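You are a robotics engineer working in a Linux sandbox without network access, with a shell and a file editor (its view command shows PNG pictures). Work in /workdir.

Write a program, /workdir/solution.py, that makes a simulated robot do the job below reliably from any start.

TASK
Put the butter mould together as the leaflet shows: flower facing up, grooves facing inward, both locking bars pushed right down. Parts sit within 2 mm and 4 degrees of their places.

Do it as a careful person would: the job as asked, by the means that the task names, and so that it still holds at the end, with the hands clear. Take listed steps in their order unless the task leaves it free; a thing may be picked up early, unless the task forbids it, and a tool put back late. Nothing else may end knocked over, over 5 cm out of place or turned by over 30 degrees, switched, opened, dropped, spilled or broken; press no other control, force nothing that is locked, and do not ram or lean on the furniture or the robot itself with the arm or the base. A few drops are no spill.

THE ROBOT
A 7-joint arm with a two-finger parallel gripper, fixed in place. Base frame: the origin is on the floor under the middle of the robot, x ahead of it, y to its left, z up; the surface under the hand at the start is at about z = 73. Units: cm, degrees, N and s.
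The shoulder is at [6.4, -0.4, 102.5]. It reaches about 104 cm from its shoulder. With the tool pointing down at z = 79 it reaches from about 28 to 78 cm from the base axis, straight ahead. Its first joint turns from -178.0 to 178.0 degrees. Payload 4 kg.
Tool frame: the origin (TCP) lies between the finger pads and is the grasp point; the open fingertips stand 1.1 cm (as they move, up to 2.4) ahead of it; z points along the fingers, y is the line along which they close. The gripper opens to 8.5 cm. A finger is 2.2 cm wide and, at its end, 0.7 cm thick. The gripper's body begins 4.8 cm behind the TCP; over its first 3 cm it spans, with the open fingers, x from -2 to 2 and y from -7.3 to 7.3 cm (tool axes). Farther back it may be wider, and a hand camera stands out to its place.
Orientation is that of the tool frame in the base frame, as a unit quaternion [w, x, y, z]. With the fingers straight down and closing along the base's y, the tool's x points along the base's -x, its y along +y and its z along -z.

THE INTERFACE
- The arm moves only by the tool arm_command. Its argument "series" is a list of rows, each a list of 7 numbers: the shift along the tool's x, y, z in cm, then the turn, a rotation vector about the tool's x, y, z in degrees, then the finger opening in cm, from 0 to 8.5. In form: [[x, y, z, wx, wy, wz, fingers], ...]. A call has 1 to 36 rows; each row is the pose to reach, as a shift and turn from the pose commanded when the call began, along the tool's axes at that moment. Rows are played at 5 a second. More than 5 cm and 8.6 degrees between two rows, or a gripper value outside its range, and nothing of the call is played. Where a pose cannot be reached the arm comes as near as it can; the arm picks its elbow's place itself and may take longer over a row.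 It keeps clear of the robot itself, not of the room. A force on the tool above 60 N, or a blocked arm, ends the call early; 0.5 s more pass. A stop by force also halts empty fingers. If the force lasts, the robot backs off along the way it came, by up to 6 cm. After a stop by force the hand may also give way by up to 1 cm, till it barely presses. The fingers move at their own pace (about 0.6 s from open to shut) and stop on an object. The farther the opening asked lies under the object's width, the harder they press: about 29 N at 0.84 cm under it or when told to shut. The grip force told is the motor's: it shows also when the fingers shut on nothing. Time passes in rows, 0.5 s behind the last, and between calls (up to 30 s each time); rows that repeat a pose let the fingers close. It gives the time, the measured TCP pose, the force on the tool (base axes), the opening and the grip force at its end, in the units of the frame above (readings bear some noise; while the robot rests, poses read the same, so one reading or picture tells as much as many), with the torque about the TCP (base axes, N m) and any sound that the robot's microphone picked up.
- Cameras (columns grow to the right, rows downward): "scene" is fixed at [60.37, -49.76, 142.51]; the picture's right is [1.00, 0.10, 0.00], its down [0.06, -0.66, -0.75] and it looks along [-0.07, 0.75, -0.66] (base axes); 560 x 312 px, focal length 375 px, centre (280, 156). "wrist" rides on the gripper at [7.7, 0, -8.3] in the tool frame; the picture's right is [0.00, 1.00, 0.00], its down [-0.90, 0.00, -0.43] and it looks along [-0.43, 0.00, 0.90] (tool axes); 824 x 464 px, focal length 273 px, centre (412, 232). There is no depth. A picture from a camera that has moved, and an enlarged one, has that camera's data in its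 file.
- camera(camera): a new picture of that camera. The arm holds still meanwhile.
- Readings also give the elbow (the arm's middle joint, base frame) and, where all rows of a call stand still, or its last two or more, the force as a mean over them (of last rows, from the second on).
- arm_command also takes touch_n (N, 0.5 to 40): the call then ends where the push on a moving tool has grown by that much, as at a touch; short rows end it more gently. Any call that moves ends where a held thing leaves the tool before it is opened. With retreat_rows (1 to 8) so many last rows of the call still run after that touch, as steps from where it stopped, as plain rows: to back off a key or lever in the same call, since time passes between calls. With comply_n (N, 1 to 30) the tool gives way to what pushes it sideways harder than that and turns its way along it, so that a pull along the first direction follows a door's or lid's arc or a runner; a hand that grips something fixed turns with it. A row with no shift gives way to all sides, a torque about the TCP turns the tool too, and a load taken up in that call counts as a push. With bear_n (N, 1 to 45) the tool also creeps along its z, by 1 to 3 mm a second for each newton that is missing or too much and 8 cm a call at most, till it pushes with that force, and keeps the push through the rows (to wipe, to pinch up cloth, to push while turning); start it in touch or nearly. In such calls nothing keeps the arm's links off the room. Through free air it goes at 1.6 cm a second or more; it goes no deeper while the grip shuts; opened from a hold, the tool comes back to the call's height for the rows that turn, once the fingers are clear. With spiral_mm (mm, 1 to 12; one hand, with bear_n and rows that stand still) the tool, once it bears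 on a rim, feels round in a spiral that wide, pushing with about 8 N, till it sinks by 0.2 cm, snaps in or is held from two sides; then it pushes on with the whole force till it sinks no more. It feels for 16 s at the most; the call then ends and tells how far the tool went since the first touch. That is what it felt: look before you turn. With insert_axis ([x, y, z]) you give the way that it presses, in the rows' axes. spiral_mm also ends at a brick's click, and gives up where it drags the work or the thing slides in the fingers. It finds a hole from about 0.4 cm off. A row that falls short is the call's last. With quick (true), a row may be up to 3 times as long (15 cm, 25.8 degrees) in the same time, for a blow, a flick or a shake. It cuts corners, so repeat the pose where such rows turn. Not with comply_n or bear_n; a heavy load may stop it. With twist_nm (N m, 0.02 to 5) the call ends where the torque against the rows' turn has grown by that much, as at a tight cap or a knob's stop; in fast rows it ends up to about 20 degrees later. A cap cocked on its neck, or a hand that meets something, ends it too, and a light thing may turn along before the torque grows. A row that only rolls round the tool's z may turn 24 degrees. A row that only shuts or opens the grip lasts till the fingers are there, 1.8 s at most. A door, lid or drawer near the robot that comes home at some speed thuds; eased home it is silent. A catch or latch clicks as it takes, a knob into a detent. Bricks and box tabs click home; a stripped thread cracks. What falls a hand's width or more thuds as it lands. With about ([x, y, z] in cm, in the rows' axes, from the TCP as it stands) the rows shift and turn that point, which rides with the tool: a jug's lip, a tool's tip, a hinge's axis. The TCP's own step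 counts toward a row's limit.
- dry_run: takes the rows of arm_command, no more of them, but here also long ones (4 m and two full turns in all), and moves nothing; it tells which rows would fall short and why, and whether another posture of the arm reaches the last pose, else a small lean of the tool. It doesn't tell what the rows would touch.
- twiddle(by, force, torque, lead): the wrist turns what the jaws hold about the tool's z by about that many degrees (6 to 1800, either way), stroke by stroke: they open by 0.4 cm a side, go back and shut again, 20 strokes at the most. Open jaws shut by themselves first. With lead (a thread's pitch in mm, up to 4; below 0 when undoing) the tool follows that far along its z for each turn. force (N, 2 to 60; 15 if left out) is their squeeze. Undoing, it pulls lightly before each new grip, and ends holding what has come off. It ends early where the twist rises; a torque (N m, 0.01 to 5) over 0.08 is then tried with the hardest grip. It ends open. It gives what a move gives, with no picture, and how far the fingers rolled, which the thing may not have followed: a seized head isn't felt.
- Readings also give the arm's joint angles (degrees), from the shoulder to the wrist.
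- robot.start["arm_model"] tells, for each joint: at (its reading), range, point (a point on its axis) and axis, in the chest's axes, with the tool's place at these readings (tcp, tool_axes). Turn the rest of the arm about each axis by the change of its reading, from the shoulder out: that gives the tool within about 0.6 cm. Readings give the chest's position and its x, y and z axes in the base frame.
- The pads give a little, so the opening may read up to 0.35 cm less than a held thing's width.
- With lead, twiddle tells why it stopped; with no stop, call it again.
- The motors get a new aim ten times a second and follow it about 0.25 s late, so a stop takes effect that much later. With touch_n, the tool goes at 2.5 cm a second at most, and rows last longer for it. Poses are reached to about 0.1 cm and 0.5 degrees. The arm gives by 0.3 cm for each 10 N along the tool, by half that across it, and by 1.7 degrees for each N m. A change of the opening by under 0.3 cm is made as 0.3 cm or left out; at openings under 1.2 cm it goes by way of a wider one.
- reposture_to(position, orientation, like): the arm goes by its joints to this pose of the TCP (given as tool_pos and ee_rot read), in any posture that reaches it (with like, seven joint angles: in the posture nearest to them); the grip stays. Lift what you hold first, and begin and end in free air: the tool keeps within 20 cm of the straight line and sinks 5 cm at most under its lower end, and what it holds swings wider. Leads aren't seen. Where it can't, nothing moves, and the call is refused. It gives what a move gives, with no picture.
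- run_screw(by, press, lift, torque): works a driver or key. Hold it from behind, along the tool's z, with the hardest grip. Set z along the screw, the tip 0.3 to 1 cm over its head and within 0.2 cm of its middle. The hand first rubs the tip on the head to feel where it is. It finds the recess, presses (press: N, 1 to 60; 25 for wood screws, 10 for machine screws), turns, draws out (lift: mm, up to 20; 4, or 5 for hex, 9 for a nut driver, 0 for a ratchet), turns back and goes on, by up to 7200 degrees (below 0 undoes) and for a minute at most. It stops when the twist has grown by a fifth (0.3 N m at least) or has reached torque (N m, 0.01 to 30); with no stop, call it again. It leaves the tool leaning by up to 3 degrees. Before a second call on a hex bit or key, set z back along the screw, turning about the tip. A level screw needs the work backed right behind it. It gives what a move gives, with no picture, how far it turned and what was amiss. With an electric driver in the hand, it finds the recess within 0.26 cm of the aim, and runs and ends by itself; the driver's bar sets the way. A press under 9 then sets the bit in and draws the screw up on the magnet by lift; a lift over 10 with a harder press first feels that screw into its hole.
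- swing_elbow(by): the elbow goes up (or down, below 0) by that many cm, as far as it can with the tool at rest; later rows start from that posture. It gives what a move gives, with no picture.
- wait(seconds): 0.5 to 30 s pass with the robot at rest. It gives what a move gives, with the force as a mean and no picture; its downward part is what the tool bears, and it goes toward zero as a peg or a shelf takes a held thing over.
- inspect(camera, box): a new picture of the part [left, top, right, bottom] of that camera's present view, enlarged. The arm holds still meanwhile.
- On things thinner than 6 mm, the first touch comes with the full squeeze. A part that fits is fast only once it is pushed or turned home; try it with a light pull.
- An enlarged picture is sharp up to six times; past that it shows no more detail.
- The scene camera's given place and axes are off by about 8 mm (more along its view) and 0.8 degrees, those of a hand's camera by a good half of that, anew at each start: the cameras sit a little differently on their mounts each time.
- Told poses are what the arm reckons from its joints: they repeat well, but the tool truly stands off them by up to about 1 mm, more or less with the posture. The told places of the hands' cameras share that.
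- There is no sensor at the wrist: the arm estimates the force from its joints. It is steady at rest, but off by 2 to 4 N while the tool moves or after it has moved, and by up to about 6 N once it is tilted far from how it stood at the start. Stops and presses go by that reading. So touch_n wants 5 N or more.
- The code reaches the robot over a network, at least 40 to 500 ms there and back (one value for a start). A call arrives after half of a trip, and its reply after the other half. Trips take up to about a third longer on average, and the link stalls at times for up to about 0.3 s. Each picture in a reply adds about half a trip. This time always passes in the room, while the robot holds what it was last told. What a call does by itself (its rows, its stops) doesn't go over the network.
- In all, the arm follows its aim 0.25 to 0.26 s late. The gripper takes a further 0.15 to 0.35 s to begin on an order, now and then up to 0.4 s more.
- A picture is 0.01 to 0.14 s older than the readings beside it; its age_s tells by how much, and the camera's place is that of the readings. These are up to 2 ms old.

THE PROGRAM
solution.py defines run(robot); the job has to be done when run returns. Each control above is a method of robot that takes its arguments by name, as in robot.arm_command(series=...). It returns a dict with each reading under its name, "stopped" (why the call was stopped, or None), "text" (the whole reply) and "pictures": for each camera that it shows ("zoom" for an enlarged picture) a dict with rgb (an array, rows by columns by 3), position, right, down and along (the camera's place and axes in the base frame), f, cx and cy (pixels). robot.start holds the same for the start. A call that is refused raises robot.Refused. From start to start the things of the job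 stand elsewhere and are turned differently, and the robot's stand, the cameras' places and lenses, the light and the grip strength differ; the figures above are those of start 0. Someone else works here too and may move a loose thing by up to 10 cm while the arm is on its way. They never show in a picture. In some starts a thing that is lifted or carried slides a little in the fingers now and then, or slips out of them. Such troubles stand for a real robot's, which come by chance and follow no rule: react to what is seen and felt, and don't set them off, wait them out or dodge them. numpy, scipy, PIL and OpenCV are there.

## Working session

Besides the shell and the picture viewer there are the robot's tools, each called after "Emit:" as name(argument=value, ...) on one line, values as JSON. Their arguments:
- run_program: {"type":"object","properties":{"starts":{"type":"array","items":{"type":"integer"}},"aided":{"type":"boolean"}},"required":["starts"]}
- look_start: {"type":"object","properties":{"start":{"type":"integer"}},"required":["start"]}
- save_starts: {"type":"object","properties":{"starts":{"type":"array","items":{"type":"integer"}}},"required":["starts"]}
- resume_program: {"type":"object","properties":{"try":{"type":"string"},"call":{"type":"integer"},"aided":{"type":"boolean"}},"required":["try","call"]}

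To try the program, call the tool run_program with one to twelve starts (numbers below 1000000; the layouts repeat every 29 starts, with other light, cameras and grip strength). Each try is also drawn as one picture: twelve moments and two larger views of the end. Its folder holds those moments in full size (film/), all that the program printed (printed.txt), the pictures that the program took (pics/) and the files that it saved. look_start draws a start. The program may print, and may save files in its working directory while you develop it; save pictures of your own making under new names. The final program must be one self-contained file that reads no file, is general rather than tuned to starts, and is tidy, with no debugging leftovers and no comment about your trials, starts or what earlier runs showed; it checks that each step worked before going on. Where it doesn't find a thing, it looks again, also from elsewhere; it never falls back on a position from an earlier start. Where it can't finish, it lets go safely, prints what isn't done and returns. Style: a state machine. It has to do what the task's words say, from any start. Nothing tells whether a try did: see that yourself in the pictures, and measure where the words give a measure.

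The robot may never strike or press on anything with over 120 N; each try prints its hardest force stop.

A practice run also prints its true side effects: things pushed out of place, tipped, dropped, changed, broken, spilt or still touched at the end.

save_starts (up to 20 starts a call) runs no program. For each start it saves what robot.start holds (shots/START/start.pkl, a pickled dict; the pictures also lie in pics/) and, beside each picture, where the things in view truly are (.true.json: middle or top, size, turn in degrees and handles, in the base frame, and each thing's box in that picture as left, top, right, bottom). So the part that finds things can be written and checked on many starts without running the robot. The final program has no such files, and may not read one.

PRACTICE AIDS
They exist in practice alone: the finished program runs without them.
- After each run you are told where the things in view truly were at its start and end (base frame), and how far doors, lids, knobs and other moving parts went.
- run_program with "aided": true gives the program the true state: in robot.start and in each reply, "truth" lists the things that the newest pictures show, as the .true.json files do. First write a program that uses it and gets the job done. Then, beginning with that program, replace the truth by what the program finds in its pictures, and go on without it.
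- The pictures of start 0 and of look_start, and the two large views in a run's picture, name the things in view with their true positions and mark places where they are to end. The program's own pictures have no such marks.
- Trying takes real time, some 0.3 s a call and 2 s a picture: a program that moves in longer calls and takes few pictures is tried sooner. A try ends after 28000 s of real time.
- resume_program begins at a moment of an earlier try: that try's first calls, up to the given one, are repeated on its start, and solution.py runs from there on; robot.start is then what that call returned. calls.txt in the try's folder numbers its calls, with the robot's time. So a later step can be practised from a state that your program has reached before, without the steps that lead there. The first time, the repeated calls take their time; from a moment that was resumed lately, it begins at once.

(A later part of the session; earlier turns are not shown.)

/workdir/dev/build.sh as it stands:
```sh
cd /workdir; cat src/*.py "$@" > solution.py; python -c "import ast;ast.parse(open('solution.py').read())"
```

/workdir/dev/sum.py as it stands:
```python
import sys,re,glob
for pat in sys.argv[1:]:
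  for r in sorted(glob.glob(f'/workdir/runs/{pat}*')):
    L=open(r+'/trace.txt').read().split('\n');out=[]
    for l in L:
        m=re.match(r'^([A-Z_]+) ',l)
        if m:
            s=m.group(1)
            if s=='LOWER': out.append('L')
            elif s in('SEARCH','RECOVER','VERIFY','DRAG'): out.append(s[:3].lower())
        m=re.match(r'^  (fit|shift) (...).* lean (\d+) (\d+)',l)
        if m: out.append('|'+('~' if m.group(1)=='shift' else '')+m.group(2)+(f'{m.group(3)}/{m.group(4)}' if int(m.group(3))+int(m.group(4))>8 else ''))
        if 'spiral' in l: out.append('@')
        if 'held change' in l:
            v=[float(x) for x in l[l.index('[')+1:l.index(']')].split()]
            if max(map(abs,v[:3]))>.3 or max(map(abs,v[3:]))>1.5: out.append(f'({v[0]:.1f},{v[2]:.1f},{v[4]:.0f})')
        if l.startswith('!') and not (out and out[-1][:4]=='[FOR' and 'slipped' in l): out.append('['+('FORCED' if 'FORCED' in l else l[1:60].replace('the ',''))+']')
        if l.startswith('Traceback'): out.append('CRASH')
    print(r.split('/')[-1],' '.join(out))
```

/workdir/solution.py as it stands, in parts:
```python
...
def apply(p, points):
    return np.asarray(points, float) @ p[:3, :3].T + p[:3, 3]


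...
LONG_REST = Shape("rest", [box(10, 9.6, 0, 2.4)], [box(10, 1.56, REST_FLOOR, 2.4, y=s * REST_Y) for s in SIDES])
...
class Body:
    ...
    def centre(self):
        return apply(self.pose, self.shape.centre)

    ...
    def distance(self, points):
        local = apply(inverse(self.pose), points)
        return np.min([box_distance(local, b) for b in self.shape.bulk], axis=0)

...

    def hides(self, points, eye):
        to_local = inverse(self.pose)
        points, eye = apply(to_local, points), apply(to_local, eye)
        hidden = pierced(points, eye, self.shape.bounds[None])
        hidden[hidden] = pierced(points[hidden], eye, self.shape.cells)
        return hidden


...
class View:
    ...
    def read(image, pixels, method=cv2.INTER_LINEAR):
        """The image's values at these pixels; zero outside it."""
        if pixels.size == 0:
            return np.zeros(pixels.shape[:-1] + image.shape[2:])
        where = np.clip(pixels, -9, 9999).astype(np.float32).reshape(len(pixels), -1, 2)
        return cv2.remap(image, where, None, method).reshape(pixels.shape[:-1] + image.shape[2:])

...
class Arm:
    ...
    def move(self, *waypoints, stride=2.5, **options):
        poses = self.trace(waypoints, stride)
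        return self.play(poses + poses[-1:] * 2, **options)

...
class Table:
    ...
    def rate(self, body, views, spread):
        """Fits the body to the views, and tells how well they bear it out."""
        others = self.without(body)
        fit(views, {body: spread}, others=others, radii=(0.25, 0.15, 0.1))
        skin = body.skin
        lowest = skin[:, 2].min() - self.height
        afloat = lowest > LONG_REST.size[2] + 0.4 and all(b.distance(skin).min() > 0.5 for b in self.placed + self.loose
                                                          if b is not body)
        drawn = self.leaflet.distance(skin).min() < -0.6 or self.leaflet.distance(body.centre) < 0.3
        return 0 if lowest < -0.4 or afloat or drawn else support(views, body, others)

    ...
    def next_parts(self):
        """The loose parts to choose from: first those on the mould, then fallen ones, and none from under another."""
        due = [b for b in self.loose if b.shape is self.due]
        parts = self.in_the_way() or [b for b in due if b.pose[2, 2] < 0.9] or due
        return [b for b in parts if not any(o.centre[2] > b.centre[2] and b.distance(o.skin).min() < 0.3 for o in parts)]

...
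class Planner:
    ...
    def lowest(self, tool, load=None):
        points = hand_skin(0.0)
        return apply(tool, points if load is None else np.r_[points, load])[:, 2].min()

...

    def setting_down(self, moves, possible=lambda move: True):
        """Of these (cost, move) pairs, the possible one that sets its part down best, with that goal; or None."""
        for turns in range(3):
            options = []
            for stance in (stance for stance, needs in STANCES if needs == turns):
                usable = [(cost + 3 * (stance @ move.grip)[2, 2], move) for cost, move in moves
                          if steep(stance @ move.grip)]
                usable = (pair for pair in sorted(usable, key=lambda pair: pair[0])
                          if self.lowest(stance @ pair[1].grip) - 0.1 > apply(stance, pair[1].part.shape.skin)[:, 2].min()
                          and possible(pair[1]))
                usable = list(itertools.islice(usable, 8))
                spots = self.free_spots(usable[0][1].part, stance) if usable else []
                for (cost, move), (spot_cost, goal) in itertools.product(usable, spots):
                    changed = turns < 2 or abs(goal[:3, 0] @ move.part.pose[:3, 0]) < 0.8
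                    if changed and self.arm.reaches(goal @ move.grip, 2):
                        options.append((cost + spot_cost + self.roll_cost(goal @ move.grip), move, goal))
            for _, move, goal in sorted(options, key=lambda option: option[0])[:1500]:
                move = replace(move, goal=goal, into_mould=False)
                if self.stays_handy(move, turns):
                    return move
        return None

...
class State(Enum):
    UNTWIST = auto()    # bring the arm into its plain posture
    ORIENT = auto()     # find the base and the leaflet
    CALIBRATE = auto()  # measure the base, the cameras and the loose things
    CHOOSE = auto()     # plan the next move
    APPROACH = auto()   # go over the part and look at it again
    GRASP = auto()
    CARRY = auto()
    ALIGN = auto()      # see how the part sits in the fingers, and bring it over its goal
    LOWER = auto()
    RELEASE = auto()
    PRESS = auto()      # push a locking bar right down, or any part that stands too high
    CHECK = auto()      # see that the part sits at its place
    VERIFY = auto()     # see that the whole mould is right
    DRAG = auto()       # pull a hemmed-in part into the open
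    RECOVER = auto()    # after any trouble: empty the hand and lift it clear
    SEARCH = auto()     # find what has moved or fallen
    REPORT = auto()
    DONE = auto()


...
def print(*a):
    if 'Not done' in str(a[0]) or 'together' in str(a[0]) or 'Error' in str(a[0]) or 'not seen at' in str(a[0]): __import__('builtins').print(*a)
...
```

```bash
cd /workdir && python - <<'E'
def sub(p,a,b,n=1):
    s=open(p).read(); assert s.count(a)==n,(p,a,s.count(a))
    open(p,'w').write(s.replace(a,b))
g,v,a,t,pl,j=[f'/workdir/src/{n}.py' for n in('1_geometry','2_vision','3_arm','4_table','5_plan','6_job')]
sub(t,"not any(o.centre[2] > b.centre[2] and b.distance(o.skin).min() < 0.3 for o in parts)]","not any(other.lies_on(b) for other in parts)]")
sub(g,"    def hides(self, points, eye):\n","""    def lies_on(self, other):
        return self.centre[2] > other.centre[2] and other.distance(self.skin).min() < 0.3

    def hides(self, points, eye):
""")
sub(pl,"""                usable = (pair for pair in sorted(usable, key=lambda pair: pair[0])
                          if self.lowest(stance @ pair[1].grip) - 0.1 > apply(stance, pair[1].part.shape.skin)[:, 2].min()
                          and possible(pair[1]))
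""","""                usable = ((cost, move) for cost, move in sorted(usable, key=lambda pair: pair[0])
                          if self.lands_first(move, stance) and possible(move))
""")
sub(pl,"    def setting_down(self, moves","""    def lands_first(self, move, stance):
        \"\"\"Whether the part, set down in this stance, meets the table before the hand does.\"\"\"
        return apply(stance, move.part.shape.skin)[:, 2].min() < self.lowest(stance @ move.grip) - 0.1

    def setting_down(self, moves""")
sub(t,"""        afloat = lowest > LONG_REST.size[2] + 0.4 and all(b.distance(skin).min() > 0.5 for b in self.placed + self.loose
                                                          if b is not body)
        drawn = self.leaflet.distance(skin).min() < -0.6 or self.leaflet.distance(body.centre) < 0.3
        return 0 if lowest < -0.4 or afloat or drawn else""","""        touching = any(b.distance(skin).min() <= 0.5 for b in self.placed + self.loose if b is not body)
        afloat = lowest > LONG_REST.size[2] + 0.4 and not touching
        printed = self.leaflet.distance(skin).min() < -0.6 or self.leaflet.distance(body.centre) < 0.3
        return 0 if lowest < -0.4 or afloat or printed else""")
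sub(t,'''"""Fits the body to the views, and tells how well they bear it out."""''','''"""Fits the body to the views, and tells how well they bear it out.

        A pose that is sunk into the table, floats in the air or matches a drawing on the leaflet counts for nothing.
        """''')
sub(j,"""    GRASP = auto()
    CARRY = auto()
""","""    GRASP = auto()      # take the part and lift it
    CARRY = auto()      # bring it to above its goal
""")
sub(j,"""    LOWER = auto()
    RELEASE = auto()
""","""    LOWER = auto()      # let it down gently, feeling for its joint
    RELEASE = auto()    # let go and back away
""")
sub(j,"    REPORT = auto()\n","    REPORT = auto()     # print the outcome\n")
E
bash dev/build.sh; awk 'length>120{print FILENAME":"FNR": "length}' solution.py
python - <<'E'
import ast,re,collections
s=open('/workdir/solution.py').read();t=ast.parse(s)
words=collections.Counter(re.findall(r'\w+',s))
for n in ast.walk(t):
    if isinstance(n,(ast.FunctionDef,ast.ClassDef)) and words[n.name]<2: print('unused def',n.name)
    if isinstance(n,ast.Name) and isinstance(n.ctx,ast.Store) and words[n.id]<2: print('unused var',n.id)
    if isinstance(n,ast.Attribute) and isinstance(n.ctx,ast.Store) and words[n.attr]<2: print('unused attr',n.attr)
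    if isinstance(n,ast.FunctionDef):
        st={x.id for x in ast.walk(n) if isinstance(x,ast.Name) and isinstance(x.ctx,ast.Store)}|{a.arg for a in n.args.args}
        ld={x.id for x in ast.walk(n) if isinstance(x,ast.Name) and isinstance(x.ctx,ast.Load)}
        if st-ld-{'_','self'}: print(n.name,st-ld-{'_','self'})
print(len(s.split('\n')),len(s))
E
grep -n "open(\|pickle\|truth\|print(" solution.py
```

```text
unused def orient
unused def search
unused def drag
unused def approach
unused def grasp
unused def carry
unused def align
unused def release
unused def press
unused def verify
unused def recover
unused def report
1932 97920
1571:                print(f"{state.name.lower()}: {trouble}")
1678:        print("The base and the leaflet were not found.")
1895:            print(f"One {part.shape.name} is not seen at its place, and later parts shut it in.")
1924:            print("The butter mould is put together.")
1926:            print("Not done:", ", ".join(shape.name for shape in left) or "the mould did not pass its last check")
```

Emit:
run_program(starts=[101,102,103,104,105,106,107,108,109,110,111,112], aided=false)

```text
start 101: the program ran to its end; ended at 324 s after 167 calls; force stops 0; side effects: none; picture: runs/025_start101/film.png
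truly, at the start (base frame, cm): carved flower block middle [46.8, 34.5, 74.1], turned -42.0 degrees; long grooved board middle [31.2, 58.5, 77.4], turned -150.0 degrees; short end board middle [63.1, 24.1, 76.9], turned -47.0 degrees; dark locking bar middle [39.5, 42.2, 74.5], turned -7.0 degrees; long grooved board middle [34.2, 53.3, 77.4], turned 30.0 degrees; short end board middle [67.2, 19.7, 76.9], turned -47.0 degrees; dark locking bar middle [54.0, 27.9, 74.5], turned 118.0 degrees; gold cone disc middle [76.9, 5.1, 76.0], turned -45.0 degrees; silver cone disc middle [83.1, -1.0, 76.0], turned -45.0 degrees; slotted end rest middle [65.1, 21.9, 74.2], turned -47.0 degrees; silver cone disc middle [83.1, 11.3, 76.0], turned -45.0 degrees; silver cone disc middle [89.2, -7.2, 76.0], turned -45.0 degrees; gold cone disc middle [89.2, 5.1, 76.0], turned -45.0 degrees
truly, at the end (base frame, cm): carved flower block middle [54.1, 45.6, 75.7], turned -45.0 degrees; long grooved board middle [56.6, 48.1, 77.8], turned 135.0 degrees; short end board middle [50.2, 49.5, 78.3], turned -45.0 degrees; dark locking bar middle [59.3, 40.4, 80.9], turned -46.0 degrees; long grooved board middle [51.6, 43.2, 77.8], turned -45.0 degrees; short end board middle [58.0, 41.8, 78.3], turned -45.0 degrees; dark locking bar middle [48.9, 50.8, 80.9], turned 134.0 degrees; leaflet middle [70.4, 57.1, 86.3], turned -43.0 degrees; slotted side rest middle [32.7, 55.8, 74.2], turned -60.0 degrees; slotted end rest middle [65.2, 21.9, 74.2], turned -47.0 degrees
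grasp: the part slipped out of the fingers
The butter mould is put together.

start 102: the program ran to its end; ended at 350 s after 152 calls; force stops 0; side effects: none; picture: runs/025_start102/film.png
truly, at the start (base frame, cm): carved flower block middle [72.0, 12.9, 74.1], turned 110.0 degrees; long grooved board middle [29.8, 43.8, 77.4], turned -125.0 degrees; short end board middle [58.9, 21.6, 76.9], turned -11.0 degrees; dark locking bar middle [37.0, 30.7, 74.5], turned 159.0 degrees; long grooved board middle [34.7, 40.4, 77.4], turned 55.0 degrees; short end board middle [64.7, 20.4, 76.9], turned -11.0 degrees; dark locking bar middle [58.2, 10.5, 74.5], turned 74.0 degrees; slotted end rest middle [61.8, 21.0, 74.2], turned -11.0 degrees; gold cone disc middle [73.4, -5.5, 76.0], turned -45.0 degrees; silver cone disc middle [79.5, 0.7, 76.0], turned -45.0 degrees
truly, at the end (base frame, cm): carved flower block middle [50.6, 35.0, 75.7], turned 135.0 degrees; long grooved board middle [53.0, 37.5, 77.8], turned 135.0 degrees; short end board middle [46.7, 39.0, 78.3], turned -45.0 degrees; dark locking bar middle [45.3, 40.3, 80.9], turned 135.0 degrees; long grooved board middle [48.0, 32.6, 77.8], turned -45.0 degrees; short end board middle [54.4, 31.2, 78.3], turned -45.0 degrees; dark locking bar middle [55.7, 29.8, 80.9], turned 135.0 degrees; leaflet middle [68.8, 45.8, 86.3], turned -47.0 degrees; slotted end rest middle [61.8, 21.0, 74.2], turned -11.0 degrees; slotted side rest middle [32.3, 42.1, 74.2], turned -35.0 degrees
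The butter mould is put together.

start 103: the program ran to its end; ended at 381 s after 181 calls; force stops 0; side effects: none; picture: runs/025_start103/film.png
truly, at the start (base frame, cm): carved flower block middle [62.9, 16.2, 74.1], turned 103.0 degrees; long grooved board middle [36.3, 49.2, 77.4], turned -155.0 degrees; short end board middle [73.3, 23.4, 76.9], turned -50.0 degrees; dark locking bar middle [45.3, 29.0, 74.5], turned 107.0 degrees; long grooved board middle [38.8, 43.7, 77.4], turned 25.0 degrees; short end board middle [77.2, 18.8, 76.9], turned -50.0 degrees; dark locking bar middle [53.8, 24.0, 74.5], turned 83.0 degrees; slotted side rest middle [37.6, 46.4, 74.2], turned -65.0 degrees
truly, at the end (base frame, cm): carved flower block middle [57.6, 35.0, 75.7], turned -45.0 degrees; long grooved board middle [60.1, 37.5, 77.8], turned 135.0 degrees; short end board middle [53.8, 38.9, 78.3], turned -45.0 degrees; dark locking bar middle [52.4, 40.2, 80.9], turned 135.0 degrees; long grooved board middle [55.2, 32.5, 77.8], turned -45.0 degrees; short end board middle [61.5, 31.1, 78.3], turned -45.0 degrees; dark locking bar middle [62.8, 29.7, 80.9], turned 135.0 degrees; leaflet middle [70.6, 49.4, 86.3], turned -45.0 degrees; slotted side rest middle [37.6, 46.5, 74.2], turned -65.0 degrees; slotted end rest middle [75.2, 21.1, 74.2], turned -50.0 degrees
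grasp: the part slipped out of the fingers
The butter mould is put together.

start 104: the program ran to its end; ended at 344 s after 158 calls; force stops 0; side effects: none; picture: runs/025_start104/film.png
truly, at the start (base frame, cm): carved flower block middle [63.2, 10.0, 74.1], turned -103.0 degrees; long grooved board middle [32.2, 50.4, 77.4], turned -155.0 degrees; short end board middle [69.8, 19.4, 76.9], turned -14.0 degrees; dark locking bar middle [39.4, 33.8, 74.5], turned -114.0 degrees; long grooved board middle [34.7, 44.9, 77.4], turned 25.0 degrees; short end board middle [75.6, 18.0, 76.9], turned -14.0 degrees; dark locking bar middle [55.2, 18.5, 74.5], turned -103.0 degrees; slotted side rest middle [33.4, 47.7, 74.2], turned -65.0 degrees; slotted end rest middle [72.7, 18.7, 74.2], turned -14.0 degrees; leaflet middle [67.3, 48.5, 86.3], turned -46.0 degrees
truly, at the end (base frame, cm): carved flower block middle [50.5, 35.0, 75.7], turned 135.0 degrees; long grooved board middle [53.0, 37.5, 77.8], turned 135.0 degrees; short end board middle [46.7, 38.9, 78.3], turned -45.0 degrees; dark locking bar middle [55.8, 29.8, 80.9], turned -45.0 degrees; long grooved board middle [48.1, 32.5, 77.8], turned -45.0 degrees; short end board middle [54.4, 31.2, 78.3], turned -45.0 degrees; dark locking bar middle [45.3, 40.2, 80.9], turned -45.0 degrees; leaflet middle [67.3, 48.5, 86.3], turned -46.0 degrees; slotted side rest middle [33.5, 47.6, 74.2], turned -65.0 degrees; slotted end rest middle [72.5, 18.7, 74.2], turned -13.0 degrees
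The butter mould is put together.

start 105: the program ran to its end; ended at 398 s after 187 calls; force stops 0; side effects: none; picture: runs/025_start105/film.png
truly, at the start (base frame, cm): carved flower block middle [67.8, 9.8, 74.1], turned 0.0 degrees; long grooved board middle [33.1, 47.5, 77.4], turned -126.0 degrees; short end board middle [70.7, 22.9, 76.9], turned -18.0 degrees; dark locking bar middle [43.8, 28.8, 74.5], turned -120.0 degrees; long grooved board middle [37.9, 44.0, 77.4], turned 54.0 degrees; short end board middle [76.4, 21.1, 76.9], turned -18.0 degrees; dark locking bar middle [52.8, 20.6, 74.5], turned -6.0 degrees; gold cone disc middle [80.5, -5.5, 76.0], turned -45.0 degrees; silver cone disc middle [86.6, -11.7, 76.0], turned -45.0 degrees; silver cone disc middle [86.6, 0.7, 76.0], turned -45.0 degrees; slotted end rest middle [73.6, 22.0, 74.2], turned -18.0 degrees; gold cone disc middle [92.8, -5.5, 76.0], turned -45.0 degrees
truly, at the end (base frame, cm): carved flower block middle [57.6, 35.0, 75.7], turned -45.0 degrees; long grooved board middle [60.1, 37.5, 77.8], turned 135.0 degrees; short end board middle [53.8, 38.9, 78.3], turned -45.0 degrees; dark locking bar middle [62.9, 29.8, 80.9], turned -45.0 degrees; long grooved board middle [55.2, 32.5, 77.8], turned -45.0 degrees; short end board middle [61.5, 31.2, 78.3], turned -45.0 degrees; dark locking bar middle [52.4, 40.3, 80.9], turned -45.0 degrees; leaflet middle [74.7, 46.5, 86.3], turned -44.0 degrees; slotted end rest middle [73.6, 22.0, 74.2], turned -18.0 degrees; slotted side rest middle [35.5, 45.8, 74.2], turned -36.0 degrees
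grasp: the part slipped out of the fingers
The butter mould is put together.

start 106: the program ran to its end; ended at 981 s after 418 calls; force stops 0; side effects: none; picture: runs/025_start106/film.png
truly, at the start (base frame, cm): carved flower block middle [50.1, 16.3, 74.1], turned -47.0 degrees; long grooved board middle [28.9, 54.7, 77.4], turned -126.0 degrees; short end board middle [56.9, 25.2, 76.9], turned -66.0 degrees; dark locking bar middle [31.8, 34.5, 74.5], turned 92.0 degrees; long grooved board middle [33.7, 51.1, 77.4], turned 54.0 degrees; short end board middle [59.3, 19.7, 76.9], turned -66.0 degrees; dark locking bar middle [41.7, 26.2, 74.5], turned 87.0 degrees; gold cone disc middle [69.9, -2.0, 76.0], turned -45.0 degrees; silver cone disc middle [76.0, -8.1, 76.0], turned -45.0 degrees; silver cone disc middle [76.0, 4.2, 76.0], turned -45.0 degrees; silver cone disc middle [82.2, -14.3, 76.0], turned -45.0 degrees; gold cone disc middle [82.2, -2.0, 76.0], turned -45.0 degrees; pegged draining board middle [82.2, -2.0, 75.0], turned -45.0 degrees; slotted end rest middle [58.1, 22.4, 74.2], turned -66.0 degrees; gold cone disc middle [82.2, 10.3, 76.0], turned -45.0 degrees; gold cone disc middle [88.3, -8.1, 76.0], turned -45.0 degrees
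truly, at the end (base frame, cm): carved flower block middle [47.0, 38.6, 75.7], turned -45.0 degrees; long grooved board middle [44.5, 36.1, 77.8], turned -45.0 degrees; short end board middle [50.9, 34.7, 78.3], turned -45.0 degrees; dark locking bar middle [52.2, 33.3, 80.9], turned 135.0 degrees; long grooved board middle [49.5, 41.1, 77.8], turned 135.0 degrees; short end board middle [43.2, 42.5, 78.3], turned -45.0 degrees; dark locking bar middle [41.8, 43.8, 80.9], turned 135.0 degrees; leaflet middle [58.8, 56.5, 86.3], turned -43.0 degrees; slotted end rest middle [58.1, 22.5, 74.2], turned -66.0 degrees; slotted side rest middle [31.2, 52.9, 74.2], turned -37.0 degrees
carry: the part slipped out of the fingers
carry: the part slipped out of the fingers
carry: the part slipped out of the fingers
align: the long board is not seen in the fingers
align: a part of the mould has been pushed out of its place
carry: the part slipped out of the fingers
The butter mould is put together.

start 107: the program ran to its end; ended at 341 s after 164 calls; force stops 0; side effects: none; picture: runs/025_start107/film.png
truly, at the start (base frame, cm): carved flower block middle [53.0, 18.5, 74.1], turned 97.0 degrees; long grooved board middle [72.1, -30.3, 77.4], turned 14.0 degrees; short end board middle [69.9, 13.2, 76.9], turned 87.0 degrees; dark locking bar middle [82.3, -10.8, 74.5], turned -172.0 degrees; long grooved board middle [70.6, -24.5, 77.4], turned -166.0 degrees; short end board middle [70.3, 19.2, 76.9], turned 87.0 degrees; dark locking bar middle [73.9, 6.5, 74.5], turned -94.0 degrees; leaflet middle [50.3, -12.4, 86.3], turned 89.0 degrees
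truly, at the end (base frame, cm): carved flower block middle [69.5, -9.0, 75.7], turned -90.0 degrees; long grooved board middle [66.0, -9.0, 77.8], turned -90.0 degrees; short end board middle [69.6, -3.5, 78.3], turned 90.0 degrees; dark locking bar middle [69.5, -16.4, 80.9], turned -90.0 degrees; long grooved board middle [73.0, -9.0, 77.8], turned 90.0 degrees; short end board middle [69.6, -14.5, 78.3], turned 90.0 degrees; dark locking bar middle [69.5, -1.6, 80.9], turned -90.0 degrees; leaflet middle [50.3, -12.4, 86.3], turned 89.0 degrees; slotted side rest middle [71.3, -27.5, 74.2], turned 104.0 degrees; slotted end rest middle [70.1, 16.1, 74.2], turned 86.0 degrees
grasp: the part slipped out of the fingers
The butter mould is put together.

start 108: the program ran to its end; ended at 308 s after 153 calls; force stops 0; side effects: none; picture: runs/025_start108/film.png
truly, at the start (base frame, cm): carved flower block middle [69.1, 6.5, 74.1], turned 92.0 degrees; long grooved board middle [34.5, 44.9, 77.4], turned -133.0 degrees; short end board middle [72.2, 22.6, 76.9], turned -52.0 degrees; dark locking bar middle [46.9, 25.7, 74.5], turned 102.0 degrees; long grooved board middle [38.8, 40.8, 77.4], turned 47.0 degrees; short end board middle [75.8, 17.8, 76.9], turned -52.0 degrees; dark locking bar middle [61.8, 22.1, 74.5], turned 113.0 degrees; gold cone disc middle [80.5, -5.5, 76.0], turned -45.0 degrees; slotted end rest middle [74.0, 20.2, 74.2], turned -52.0 degrees; silver cone disc middle [86.6, 0.7, 76.0], turned -45.0 degrees; silver cone disc middle [86.6, -11.7, 76.0], turned -45.0 degrees
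truly, at the end (base frame, cm): carved flower block middle [57.6, 35.0, 75.7], turned -45.0 degrees; long grooved board middle [60.1, 37.5, 77.8], turned 135.0 degrees; short end board middle [53.8, 38.9, 78.3], turned -45.0 degrees; dark locking bar middle [52.4, 40.2, 80.9], turned 135.0 degrees; long grooved board middle [55.2, 32.5, 77.8], turned -45.0 degrees; short end board middle [61.5, 31.1, 78.3], turned -45.0 degrees; dark locking bar middle [62.8, 29.8, 80.9], turned 135.0 degrees; leaflet middle [68.4, 52.3, 86.3], turned -48.0 degrees; slotted side rest middle [36.8, 42.7, 74.2], turned -43.0 degrees; slotted end rest middle [74.2, 20.1, 74.2], turned -53.0 degrees
The butter mould is put together.

start 109: the program ran to its end; ended at 372 s after 171 calls; force stops 0; side effects: none; picture: runs/025_start109/film.png
truly, at the start (base frame, cm): carved flower block middle [71.0, -0.5, 74.1], turned -82.0 degrees; long grooved board middle [34.6, 42.6, 77.4], turned -128.0 degrees; short end board middle [74.1, 17.2, 76.9], turned -45.0 degrees; dark locking bar middle [43.1, 29.4, 74.5], turned -18.0 degrees; long grooved board middle [39.3, 38.9, 77.4], turned 52.0 degrees; short end board middle [78.3, 12.9, 76.9], turned -45.0 degrees; dark locking bar middle [56.3, 9.2, 74.5], turned 177.0 degrees; slotted side rest middle [36.9, 40.7, 74.2], turned -38.0 degrees; leaflet middle [78.9, 36.4, 86.3], turned -46.0 degrees; slotted end rest middle [76.2, 15.1, 74.2], turned -45.0 degrees
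truly, at the end (base frame, cm): carved flower block middle [57.6, 28.0, 75.7], turned -45.0 degrees; long grooved board middle [60.1, 30.4, 77.8], turned 135.0 degrees; short end board middle [53.8, 31.9, 78.3], turned -45.0 degrees; dark locking bar middle [52.4, 33.2, 80.9], turned -45.0 degrees; long grooved board middle [55.1, 25.5, 77.8], turned -45.0 degrees; short end board middle [61.5, 24.1, 78.3], turned -45.0 degrees; dark locking bar middle [62.8, 22.7, 80.9], turned 135.0 degrees; leaflet middle [78.9, 36.4, 86.3], turned -46.0 degrees; slotted end rest middle [76.3, 14.9, 74.2], turned -44.0 degrees; slotted side rest middle [36.9, 40.7, 74.2], turned -38.0 degrees
approach: the flower block is not where it was
The butter mould is put together.

start 110: the program ran to its end; ended at 294 s after 153 calls; force stops 0; side effects: none; picture: runs/025_start110/film.png
truly, at the start (base frame, cm): carved flower block middle [66.3, 2.8, 74.1], turned -18.0 degrees; long grooved board middle [35.9, 48.4, 77.4], turned -154.0 degrees; short end board middle [67.9, 19.1, 76.9], turned -59.0 degrees; dark locking bar middle [41.0, 32.9, 74.5], turned -17.0 degrees; long grooved board middle [38.6, 43.0, 77.4], turned 26.0 degrees; short end board middle [71.1, 14.0, 76.9], turned -59.0 degrees; dark locking bar middle [48.3, 22.5, 74.5], turned -112.0 degrees; gold cone disc middle [76.9, -9.0, 76.0], turned -45.0 degrees; silver cone disc middle [83.1, -15.2, 76.0], turned -45.0 degrees; silver cone disc middle [83.1, -2.9, 76.0], turned -45.0 degrees; silver cone disc middle [89.2, -21.3, 76.0], turned -45.0 degrees
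truly, at the end (base frame, cm): carved flower block middle [54.1, 31.5, 75.7], turned -45.0 degrees; long grooved board middle [56.5, 34.0, 77.8], turned 135.0 degrees; short end board middle [50.2, 35.4, 78.3], turned -45.0 degrees; dark locking bar middle [48.8, 36.7, 80.9], turned -45.0 degrees; long grooved board middle [51.6, 29.0, 77.8], turned -45.0 degrees; short end board middle [57.9, 27.7, 78.3], turned -45.0 degrees; dark locking bar middle [59.3, 26.3, 80.9], turned -45.0 degrees; leaflet middle [72.4, 44.5, 86.3], turned -45.0 degrees; slotted side rest middle [37.3, 45.7, 74.2], turned -64.0 degrees; slotted end rest middle [69.5, 16.6, 74.2], turned -59.0 degrees
The butter mould is put together.

start 111: the program ran to its end; ended at 365 s after 172 calls; force stops 0; side effects: none; picture: runs/025_start111/film.png
truly, at the start (base frame, cm): carved flower block middle [65.1, 11.4, 74.1], turned -105.0 degrees; long grooved board middle [39.4, 53.8, 77.4], turned -137.0 degrees; short end board middle [75.4, 20.4, 76.9], turned -58.0 degrees; dark locking bar middle [39.6, 36.1, 74.5], turned -7.0 degrees; long grooved board middle [43.5, 49.5, 77.4], turned 43.0 degrees; short end board middle [78.6, 15.3, 76.9], turned -58.0 degrees; dark locking bar middle [49.6, 28.7, 74.5], turned 30.0 degrees; slotted end rest middle [77.0, 17.8, 74.2], turned -58.0 degrees; slotted side rest middle [41.4, 51.6, 74.2], turned -47.0 degrees; leaflet middle [74.6, 48.6, 86.3], turned -47.0 degrees
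truly, at the end (base frame, cm): carved flower block middle [57.6, 35.0, 75.7], turned 135.0 degrees; long grooved board middle [60.1, 37.5, 77.8], turned 135.0 degrees; short end board middle [53.8, 39.0, 78.3], turned -45.0 degrees; dark locking bar middle [52.4, 40.3, 80.9], turned -45.0 degrees; long grooved board middle [55.1, 32.6, 77.8], turned -45.0 degrees; short end board middle [61.5, 31.2, 78.3], turned -45.0 degrees; dark locking bar middle [62.8, 29.8, 80.9], turned -45.0 degrees; leaflet middle [74.6, 48.6, 86.3], turned -47.0 degrees; slotted side rest middle [41.6, 51.4, 74.2], turned -47.0 degrees; slotted end rest middle [77.1, 17.7, 74.2], turned -60.0 degrees
grasp: the part slipped out of the fingers
The butter mould is put together.

start 112: the program ran to its end; ended at 350 s after 162 calls; force stops 0; side effects: none; picture: runs/025_start112/film.png
truly, at the start (base frame, cm): carved flower block middle [63.2, 5.6, 74.1], turned -121.0 degrees; long grooved board middle [40.4, 41.7, 77.4], turned -123.0 degrees; short end board middle [74.3, 19.6, 76.9], turned -40.0 degrees; dark locking bar middle [43.9, 21.3, 74.5], turned -147.0 degrees; long grooved board middle [45.4, 38.4, 77.4], turned 57.0 degrees; short end board middle [78.9, 15.7, 76.9], turned -40.0 degrees; dark locking bar middle [53.9, 12.4, 74.5], turned -139.0 degrees; slotted side rest middle [42.9, 40.0, 74.2], turned -33.0 degrees
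truly, at the end (base frame, cm): carved flower block middle [57.6, 27.9, 75.7], turned 135.0 degrees; long grooved board middle [60.1, 30.4, 77.8], turned 135.0 degrees; short end board middle [53.8, 31.8, 78.3], turned -45.0 degrees; dark locking bar middle [62.9, 22.7, 80.9], turned -45.0 degrees; long grooved board middle [55.2, 25.4, 77.8], turned -45.0 degrees; short end board middle [61.5, 24.1, 78.3], turned -45.0 degrees; dark locking bar middle [52.4, 33.2, 80.9], turned -45.0 degrees; leaflet middle [72.1, 44.8, 86.3], turned -45.0 degrees; slotted side rest middle [42.9, 40.0, 74.2], turned -33.0 degrees; slotted end rest middle [76.6, 17.6, 74.2], turned -40.0 degrees
The butter mould is put together.
```

View /workdir/runs/025_start106/film.png

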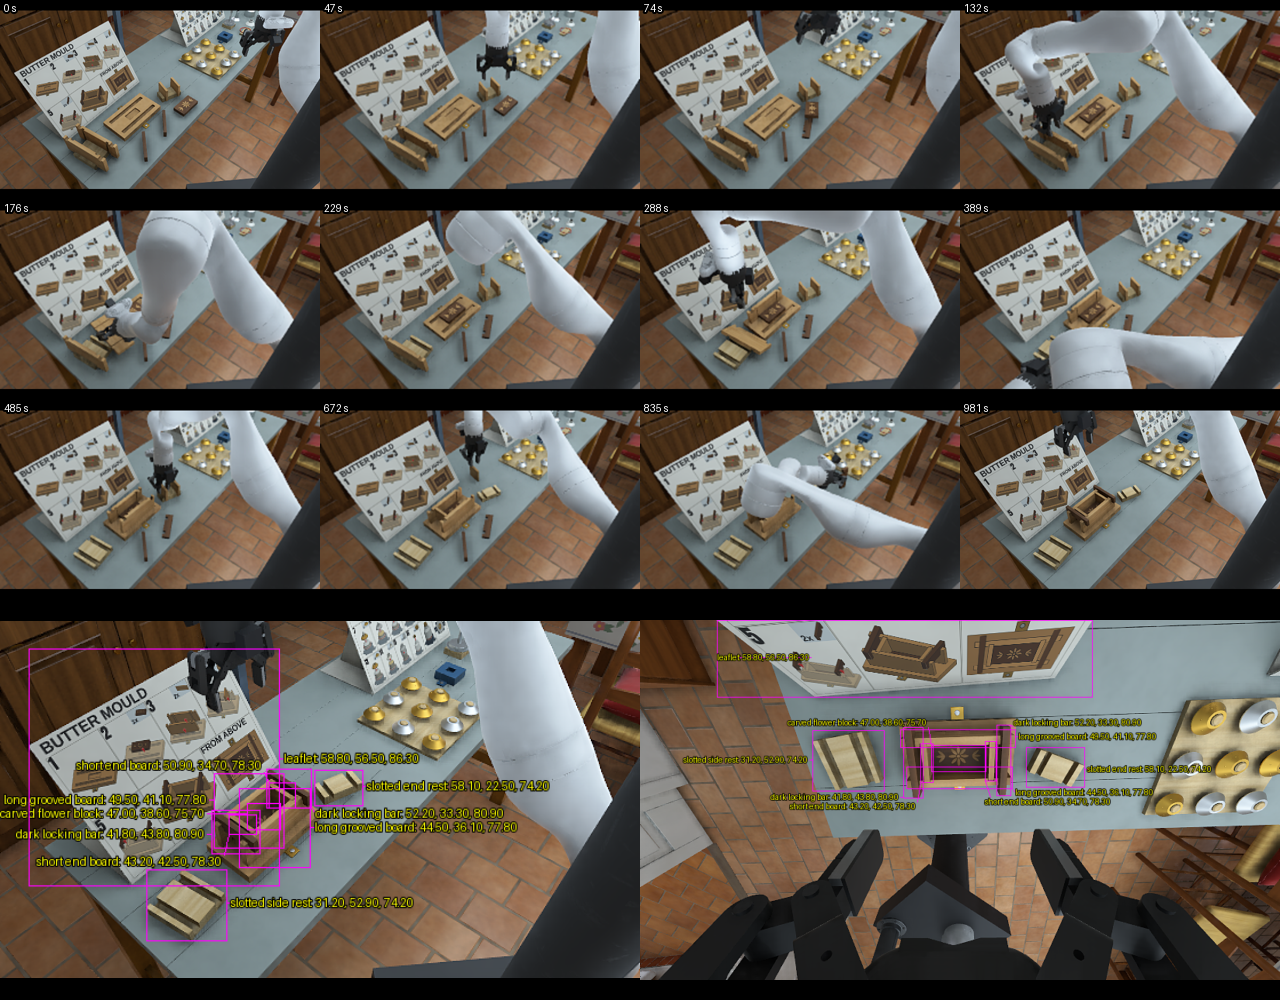

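```bash
cd /workdir/runs; ls 025_start106; head -5 025_start106/calls.txt; cat 025_start106/printed.txt; ls 025_start106/pics | wc -l; ls 025_start106/film
```

```text
calls.txt
film
film.png
pics
printed.txt
solution.py
1 7.2 s arm_command
2 7.4 s inspect
3 11.6 s arm_command
4 11.8 s inspect
5 14.6 s arm_command
carry: the part slipped out of the fingers
carry: the part slipped out of the fingers
carry: the part slipped out of the fingers
align: the long board is not seen in the fingers
align: a part of the mould has been pushed out of its place
carry: the part slipped out of the fingers
The butter mould is put together.
328
00_0s.png
01_47s.png
02_74s.png
03_132s.png
04_176s.png
05_229s.png
06_288s.png
07_389s.png
08_485s.png
09_672s.png
10_835s.png
11_981s.png
```

```bash
cd /workdir && cp solution.py dev/final_v1.py && bash dev/build.sh dev/hooks.py
```

```text
(no output)
```

Emit:
run_program(starts=[106,101,103,105,111], aided=true)

```text
start 106: the program ran to its end; ended at 346 s after 156 calls; force stops 0; side effects: none; picture: runs/026_start106/film.png
truly, at the start (base frame, cm): carved flower block middle [50.1, 16.3, 74.1], turned -47.0 degrees; long grooved board middle [28.9, 54.7, 77.4], turned -126.0 degrees; short end board middle [56.9, 25.2, 76.9], turned -66.0 degrees; dark locking bar middle [31.8, 34.5, 74.5], turned 92.0 degrees; long grooved board middle [33.7, 51.1, 77.4], turned 54.0 degrees; short end board middle [59.3, 19.7, 76.9], turned -66.0 degrees; dark locking bar middle [41.7, 26.2, 74.5], turned 87.0 degrees; gold cone disc middle [69.9, -2.0, 76.0], turned -45.0 degrees; silver cone disc middle [76.0, -8.1, 76.0], turned -45.0 degrees; silver cone disc middle [76.0, 4.2, 76.0], turned -45.0 degrees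; silver cone disc middle [82.2, -14.3, 76.0], turned -45.0 degrees; gold cone disc middle [82.2, -2.0, 76.0], turned -45.0 degrees; pegged draining board middle [82.2, -2.0, 75.0], turned -45.0 degrees; slotted end rest middle [58.1, 22.4, 74.2], turned -66.0 degrees; gold cone disc middle [82.2, 10.3, 76.0], turned -45.0 degrees; gold cone disc middle [88.3, -8.1, 76.0], turned -45.0 degrees
truly, at the end (base frame, cm): carved flower block middle [47.0, 38.5, 75.7], turned -45.0 degrees; long grooved board middle [49.5, 41.0, 77.8], turned 135.0 degrees; short end board middle [43.2, 42.4, 78.3], turned -45.0 degrees; dark locking bar middle [52.3, 33.3, 80.9], turned 135.0 degrees; long grooved board middle [44.6, 36.0, 77.8], turned -45.0 degrees; short end board middle [50.9, 34.7, 78.3], turned -45.0 degrees; dark locking bar middle [41.8, 43.8, 80.9], turned 135.0 degrees; leaflet middle [58.8, 56.5, 86.3], turned -43.0 degrees; slotted end rest middle [58.1, 22.4, 74.2], turned -66.0 degrees; slotted side rest middle [31.3, 52.9, 74.2], turned -36.0 degrees
The butter mould is put together.

start 101: the program ran to its end; ended at 300 s after 155 calls; force stops 0; side effects: none; picture: runs/026_start101/film.png
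truly, at the start (base frame, cm): carved flower block middle [46.8, 34.5, 74.1], turned -42.0 degrees; long grooved board middle [31.2, 58.5, 77.4], turned -150.0 degrees; short end board middle [63.1, 24.1, 76.9], turned -47.0 degrees; dark locking bar middle [39.5, 42.2, 74.5], turned -7.0 degrees; long grooved board middle [34.2, 53.3, 77.4], turned 30.0 degrees; short end board middle [67.2, 19.7, 76.9], turned -47.0 degrees; dark locking bar middle [54.0, 27.9, 74.5], turned 118.0 degrees; gold cone disc middle [76.9, 5.1, 76.0], turned -45.0 degrees; silver cone disc middle [83.1, -1.0, 76.0], turned -45.0 degrees; slotted end rest middle [65.1, 21.9, 74.2], turned -47.0 degrees; silver cone disc middle [83.1, 11.3, 76.0], turned -45.0 degrees; silver cone disc middle [89.2, -7.2, 76.0], turned -45.0 degrees; gold cone disc middle [89.2, 5.1, 76.0], turned -45.0 degrees
truly, at the end (base frame, cm): carved flower block middle [54.1, 45.6, 75.7], turned -45.0 degrees; long grooved board middle [56.5, 48.1, 77.8], turned 135.0 degrees; short end board middle [50.2, 49.5, 78.3], turned -45.0 degrees; dark locking bar middle [59.3, 40.4, 80.9], turned -45.0 degrees; long grooved board middle [51.6, 43.2, 77.8], turned -45.0 degrees; short end board middle [58.0, 41.8, 78.3], turned -45.0 degrees; dark locking bar middle [48.8, 50.9, 80.9], turned 135.0 degrees; leaflet middle [70.4, 57.1, 86.3], turned -43.0 degrees; slotted side rest middle [32.7, 55.7, 74.2], turned -60.0 degrees; slotted end rest middle [65.1, 21.9, 74.2], turned -47.0 degrees
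The butter mould is put together.

start 103: the program ran to its end; ended at 485 s after 209 calls; force stops 0; side effects: none; picture: runs/026_start103/film.png
truly, at the start (base frame, cm): carved flower block middle [62.9, 16.2, 74.1], turned 103.0 degrees; long grooved board middle [36.3, 49.2, 77.4], turned -155.0 degrees; short end board middle [73.3, 23.4, 76.9], turned -50.0 degrees; dark locking bar middle [45.3, 29.0, 74.5], turned 107.0 degrees; long grooved board middle [38.8, 43.7, 77.4], turned 25.0 degrees; short end board middle [77.2, 18.8, 76.9], turned -50.0 degrees; dark locking bar middle [53.8, 24.0, 74.5], turned 83.0 degrees; slotted side rest middle [37.6, 46.4, 74.2], turned -65.0 degrees
truly, at the end (base frame, cm): carved flower block middle [57.6, 35.0, 75.7], turned -45.0 degrees; long grooved board middle [55.2, 32.5, 77.8], turned -45.0 degrees; short end board middle [53.8, 38.9, 78.3], turned -45.0 degrees; dark locking bar middle [52.4, 40.2, 80.9], turned 135.0 degrees; long grooved board middle [60.1, 37.5, 77.8], turned 135.0 degrees; short end board middle [61.5, 31.2, 78.3], turned -45.0 degrees; dark locking bar middle [62.8, 29.8, 80.9], turned 135.0 degrees; leaflet middle [70.6, 49.4, 86.3], turned -45.0 degrees; slotted side rest middle [37.6, 46.5, 74.2], turned -65.0 degrees; slotted end rest middle [75.2, 21.1, 74.2], turned -50.0 degrees
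The butter mould is put together.

start 105: the program ran to its end; ended at 589 s after 264 calls; force stops 0; side effects: none; picture: runs/026_start105/film.png
truly, at the start (base frame, cm): carved flower block middle [67.8, 9.8, 74.1], turned 0.0 degrees; long grooved board middle [33.1, 47.5, 77.4], turned -126.0 degrees; short end board middle [70.7, 22.9, 76.9], turned -18.0 degrees; dark locking bar middle [43.8, 28.8, 74.5], turned -120.0 degrees; long grooved board middle [37.9, 44.0, 77.4], turned 54.0 degrees; short end board middle [76.4, 21.1, 76.9], turned -18.0 degrees; dark locking bar middle [52.8, 20.6, 74.5], turned -6.0 degrees; gold cone disc middle [80.5, -5.5, 76.0], turned -45.0 degrees; silver cone disc middle [86.6, -11.7, 76.0], turned -45.0 degrees; silver cone disc middle [86.6, 0.7, 76.0], turned -45.0 degrees; slotted end rest middle [73.6, 22.0, 74.2], turned -18.0 degrees; gold cone disc middle [92.8, -5.5, 76.0], turned -45.0 degrees
truly, at the end (base frame, cm): carved flower block middle [57.6, 35.0, 75.7], turned -45.0 degrees; long grooved board middle [60.1, 37.5, 77.8], turned 135.0 degrees; short end board middle [75.5, 9.1, 76.1], turned -89.0 degrees; dark locking bar middle [44.2, 27.9, 74.5], turned -115.0 degrees; long grooved board middle [55.1, 32.6, 77.8], turned -45.0 degrees; short end board middle [76.4, 21.1, 76.9], turned -18.0 degrees; dark locking bar middle [52.8, 20.6, 74.5], turned -6.0 degrees; slotted end rest middle [73.6, 22.0, 74.2], turned -18.0 degrees; silver cone disc middle [86.6, 0.7, 76.0], turned -45.0 degrees; gold cone disc middle [80.5, -5.5, 76.0], turned -45.0 degrees; gold cone disc middle [92.8, 6.8, 76.0], turned -45.0 degrees; gold cone disc middle [92.8, -5.5, 76.0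], turned -45.0 degrees; silver cone disc middle [86.6, -11.7, 76.0], turned -45.0 degrees; pegged draining board middle [92.8, -5.5, 75.0], turned -45.0 degrees; gold cone disc middle [98.9, -11.6, 76.0], turned -45.0 degrees; silver cone disc middle [92.8, -17.8, 76.0], turned -45.0 degrees
Not done: end board, end board, locking bar, locking bar

start 111: the program ran to its end; ended at 428 s after 204 calls; force stops 0; side effects: none; picture: runs/026_start111/film.png
truly, at the start (base frame, cm): carved flower block middle [65.1, 11.4, 74.1], turned -105.0 degrees; long grooved board middle [39.4, 53.8, 77.4], turned -137.0 degrees; short end board middle [75.4, 20.4, 76.9], turned -58.0 degrees; dark locking bar middle [39.6, 36.1, 74.5], turned -7.0 degrees; long grooved board middle [43.5, 49.5, 77.4], turned 43.0 degrees; short end board middle [78.6, 15.3, 76.9], turned -58.0 degrees; dark locking bar middle [49.6, 28.7, 74.5], turned 30.0 degrees; slotted end rest middle [77.0, 17.8, 74.2], turned -58.0 degrees; slotted side rest middle [41.4, 51.6, 74.2], turned -47.0 degrees; leaflet middle [74.6, 48.6, 86.3], turned -47.0 degrees
truly, at the end (base frame, cm): carved flower block middle [57.6, 35.0, 75.7], turned 135.0 degrees; long grooved board middle [60.1, 37.5, 77.8], turned 135.0 degrees; short end board middle [53.8, 38.9, 78.3], turned -45.0 degrees; dark locking bar middle [52.4, 40.3, 80.9], turned -45.0 degrees; long grooved board middle [55.1, 32.6, 77.8], turned -45.0 degrees; short end board middle [61.5, 31.2, 78.3], turned -45.0 degrees; dark locking bar middle [62.8, 29.8, 80.9], turned 135.0 degrees; leaflet middle [74.6, 48.6, 86.3], turned -47.0 degrees; slotted side rest middle [41.6, 51.4, 74.2], turned -47.0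 degrees; slotted end rest middle [77.1, 17.8, 74.2], turned -59.0 degrees
The butter mould is put together.
```

```bash
cd /workdir && bash dev/build.sh && cmp solution.py dev/final_v1.py && python dev/sum.py 026 && grep -E "found|  fit|  shift|^!|^DRAG" runs/026_start105/trace.txt | tail -n +10 | cut -c1-170
```

```text
026_start101 |flo L |lon L |lon L |end (-0.0,-0.4,0) L |end L |loc L |loc L ver
026_start103 |flo [part slipped out of fingers] rec sea |flo L |lon [part slipped out of fingers] rec sea |~lon26/60 L sea |lon58/32 (-2.0,1.1,-0) L |lon L |end L |end8/8 L |loc L |loc L ver
026_start105 |flo L |lon [part slipped out of fingers] rec sea dra sea dra sea dra sea dra sea dra sea dra sea dra sea dra sea dra sea dra sea |~lon30/60 L sea |lon58/32 L |lon (-0.1,-0.6,1) L |end [end board is not seen in fingers] rec (-1.8,-1.5,5) (0.0,0.1,8) (0.2,-0.3,5) (0.1,-0.5,1) (0.5,0.7,-4) [end board does not come to rest over its goal] rec sea
026_start106 |flo L |lon L |lon (0.0,-0.3,-0) L @ |end L |end L |loc L |loc L ver
026_start111 |flo L |lon L @ |lon (-0.1,-0.7,1) L |end (-0.4,-0.7,5) L |end8/8 (0.0,-0.6,-0) L |loc [locking bar is not where it was] rec sea |loc (0.1,-0.4,-1) L |loc9/8 (-0.1,-0.2,3) [locking bar sits badly in fingers] rec L sea |loc L ver
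  fit flower block lean 0 0 w 5.5 open 7.5 goal [-0.  -0.   1.6  0.   0.   0. ] rolls -9 -79
  fit long board lean 0 0 w 1.4 open 3.4 goal [ 0.  -3.5  1.2  0.   0.   0. ] rolls 0 -79
!the part slipped out of the fingers
  found long board [42.15 40.04 73.76] yaw 51 up [-0.  1.  0.] sup 0.99
  found locking bar [44.16 27.92 74.57] yaw -25 up [-0.01 -0.01  1.  ] sup 0.99
DRAG 
DRAG 
DRAG 
DRAG 
DRAG 
DRAG 
DRAG 
DRAG 
DRAG 
DRAG 
  shift long board lean 30 60 w 7.2 open 8.5 goal [ 32.07  -2.51   8.99  80.1  -61.49  80.2 ] rolls 2 -55
  fit long board lean 58 32 w 1.4 open 3.4 goal [ 0.  -3.5  1.2  0.   0.   0. ] rolls 78 -63
  fit long board lean 0 0 w 1.4 open 3.4 goal [  0.    3.5   1.2  -0.   -0.  180. ] rolls -7 -80
  fit end board lean 0 0 w 1.0 open 3.0 goal [-5.48  0.01  2.2   0.    0.   89.43] rolls 53 5
!the end board is not seen in the fingers
!the end board does not come to rest over its goal
```

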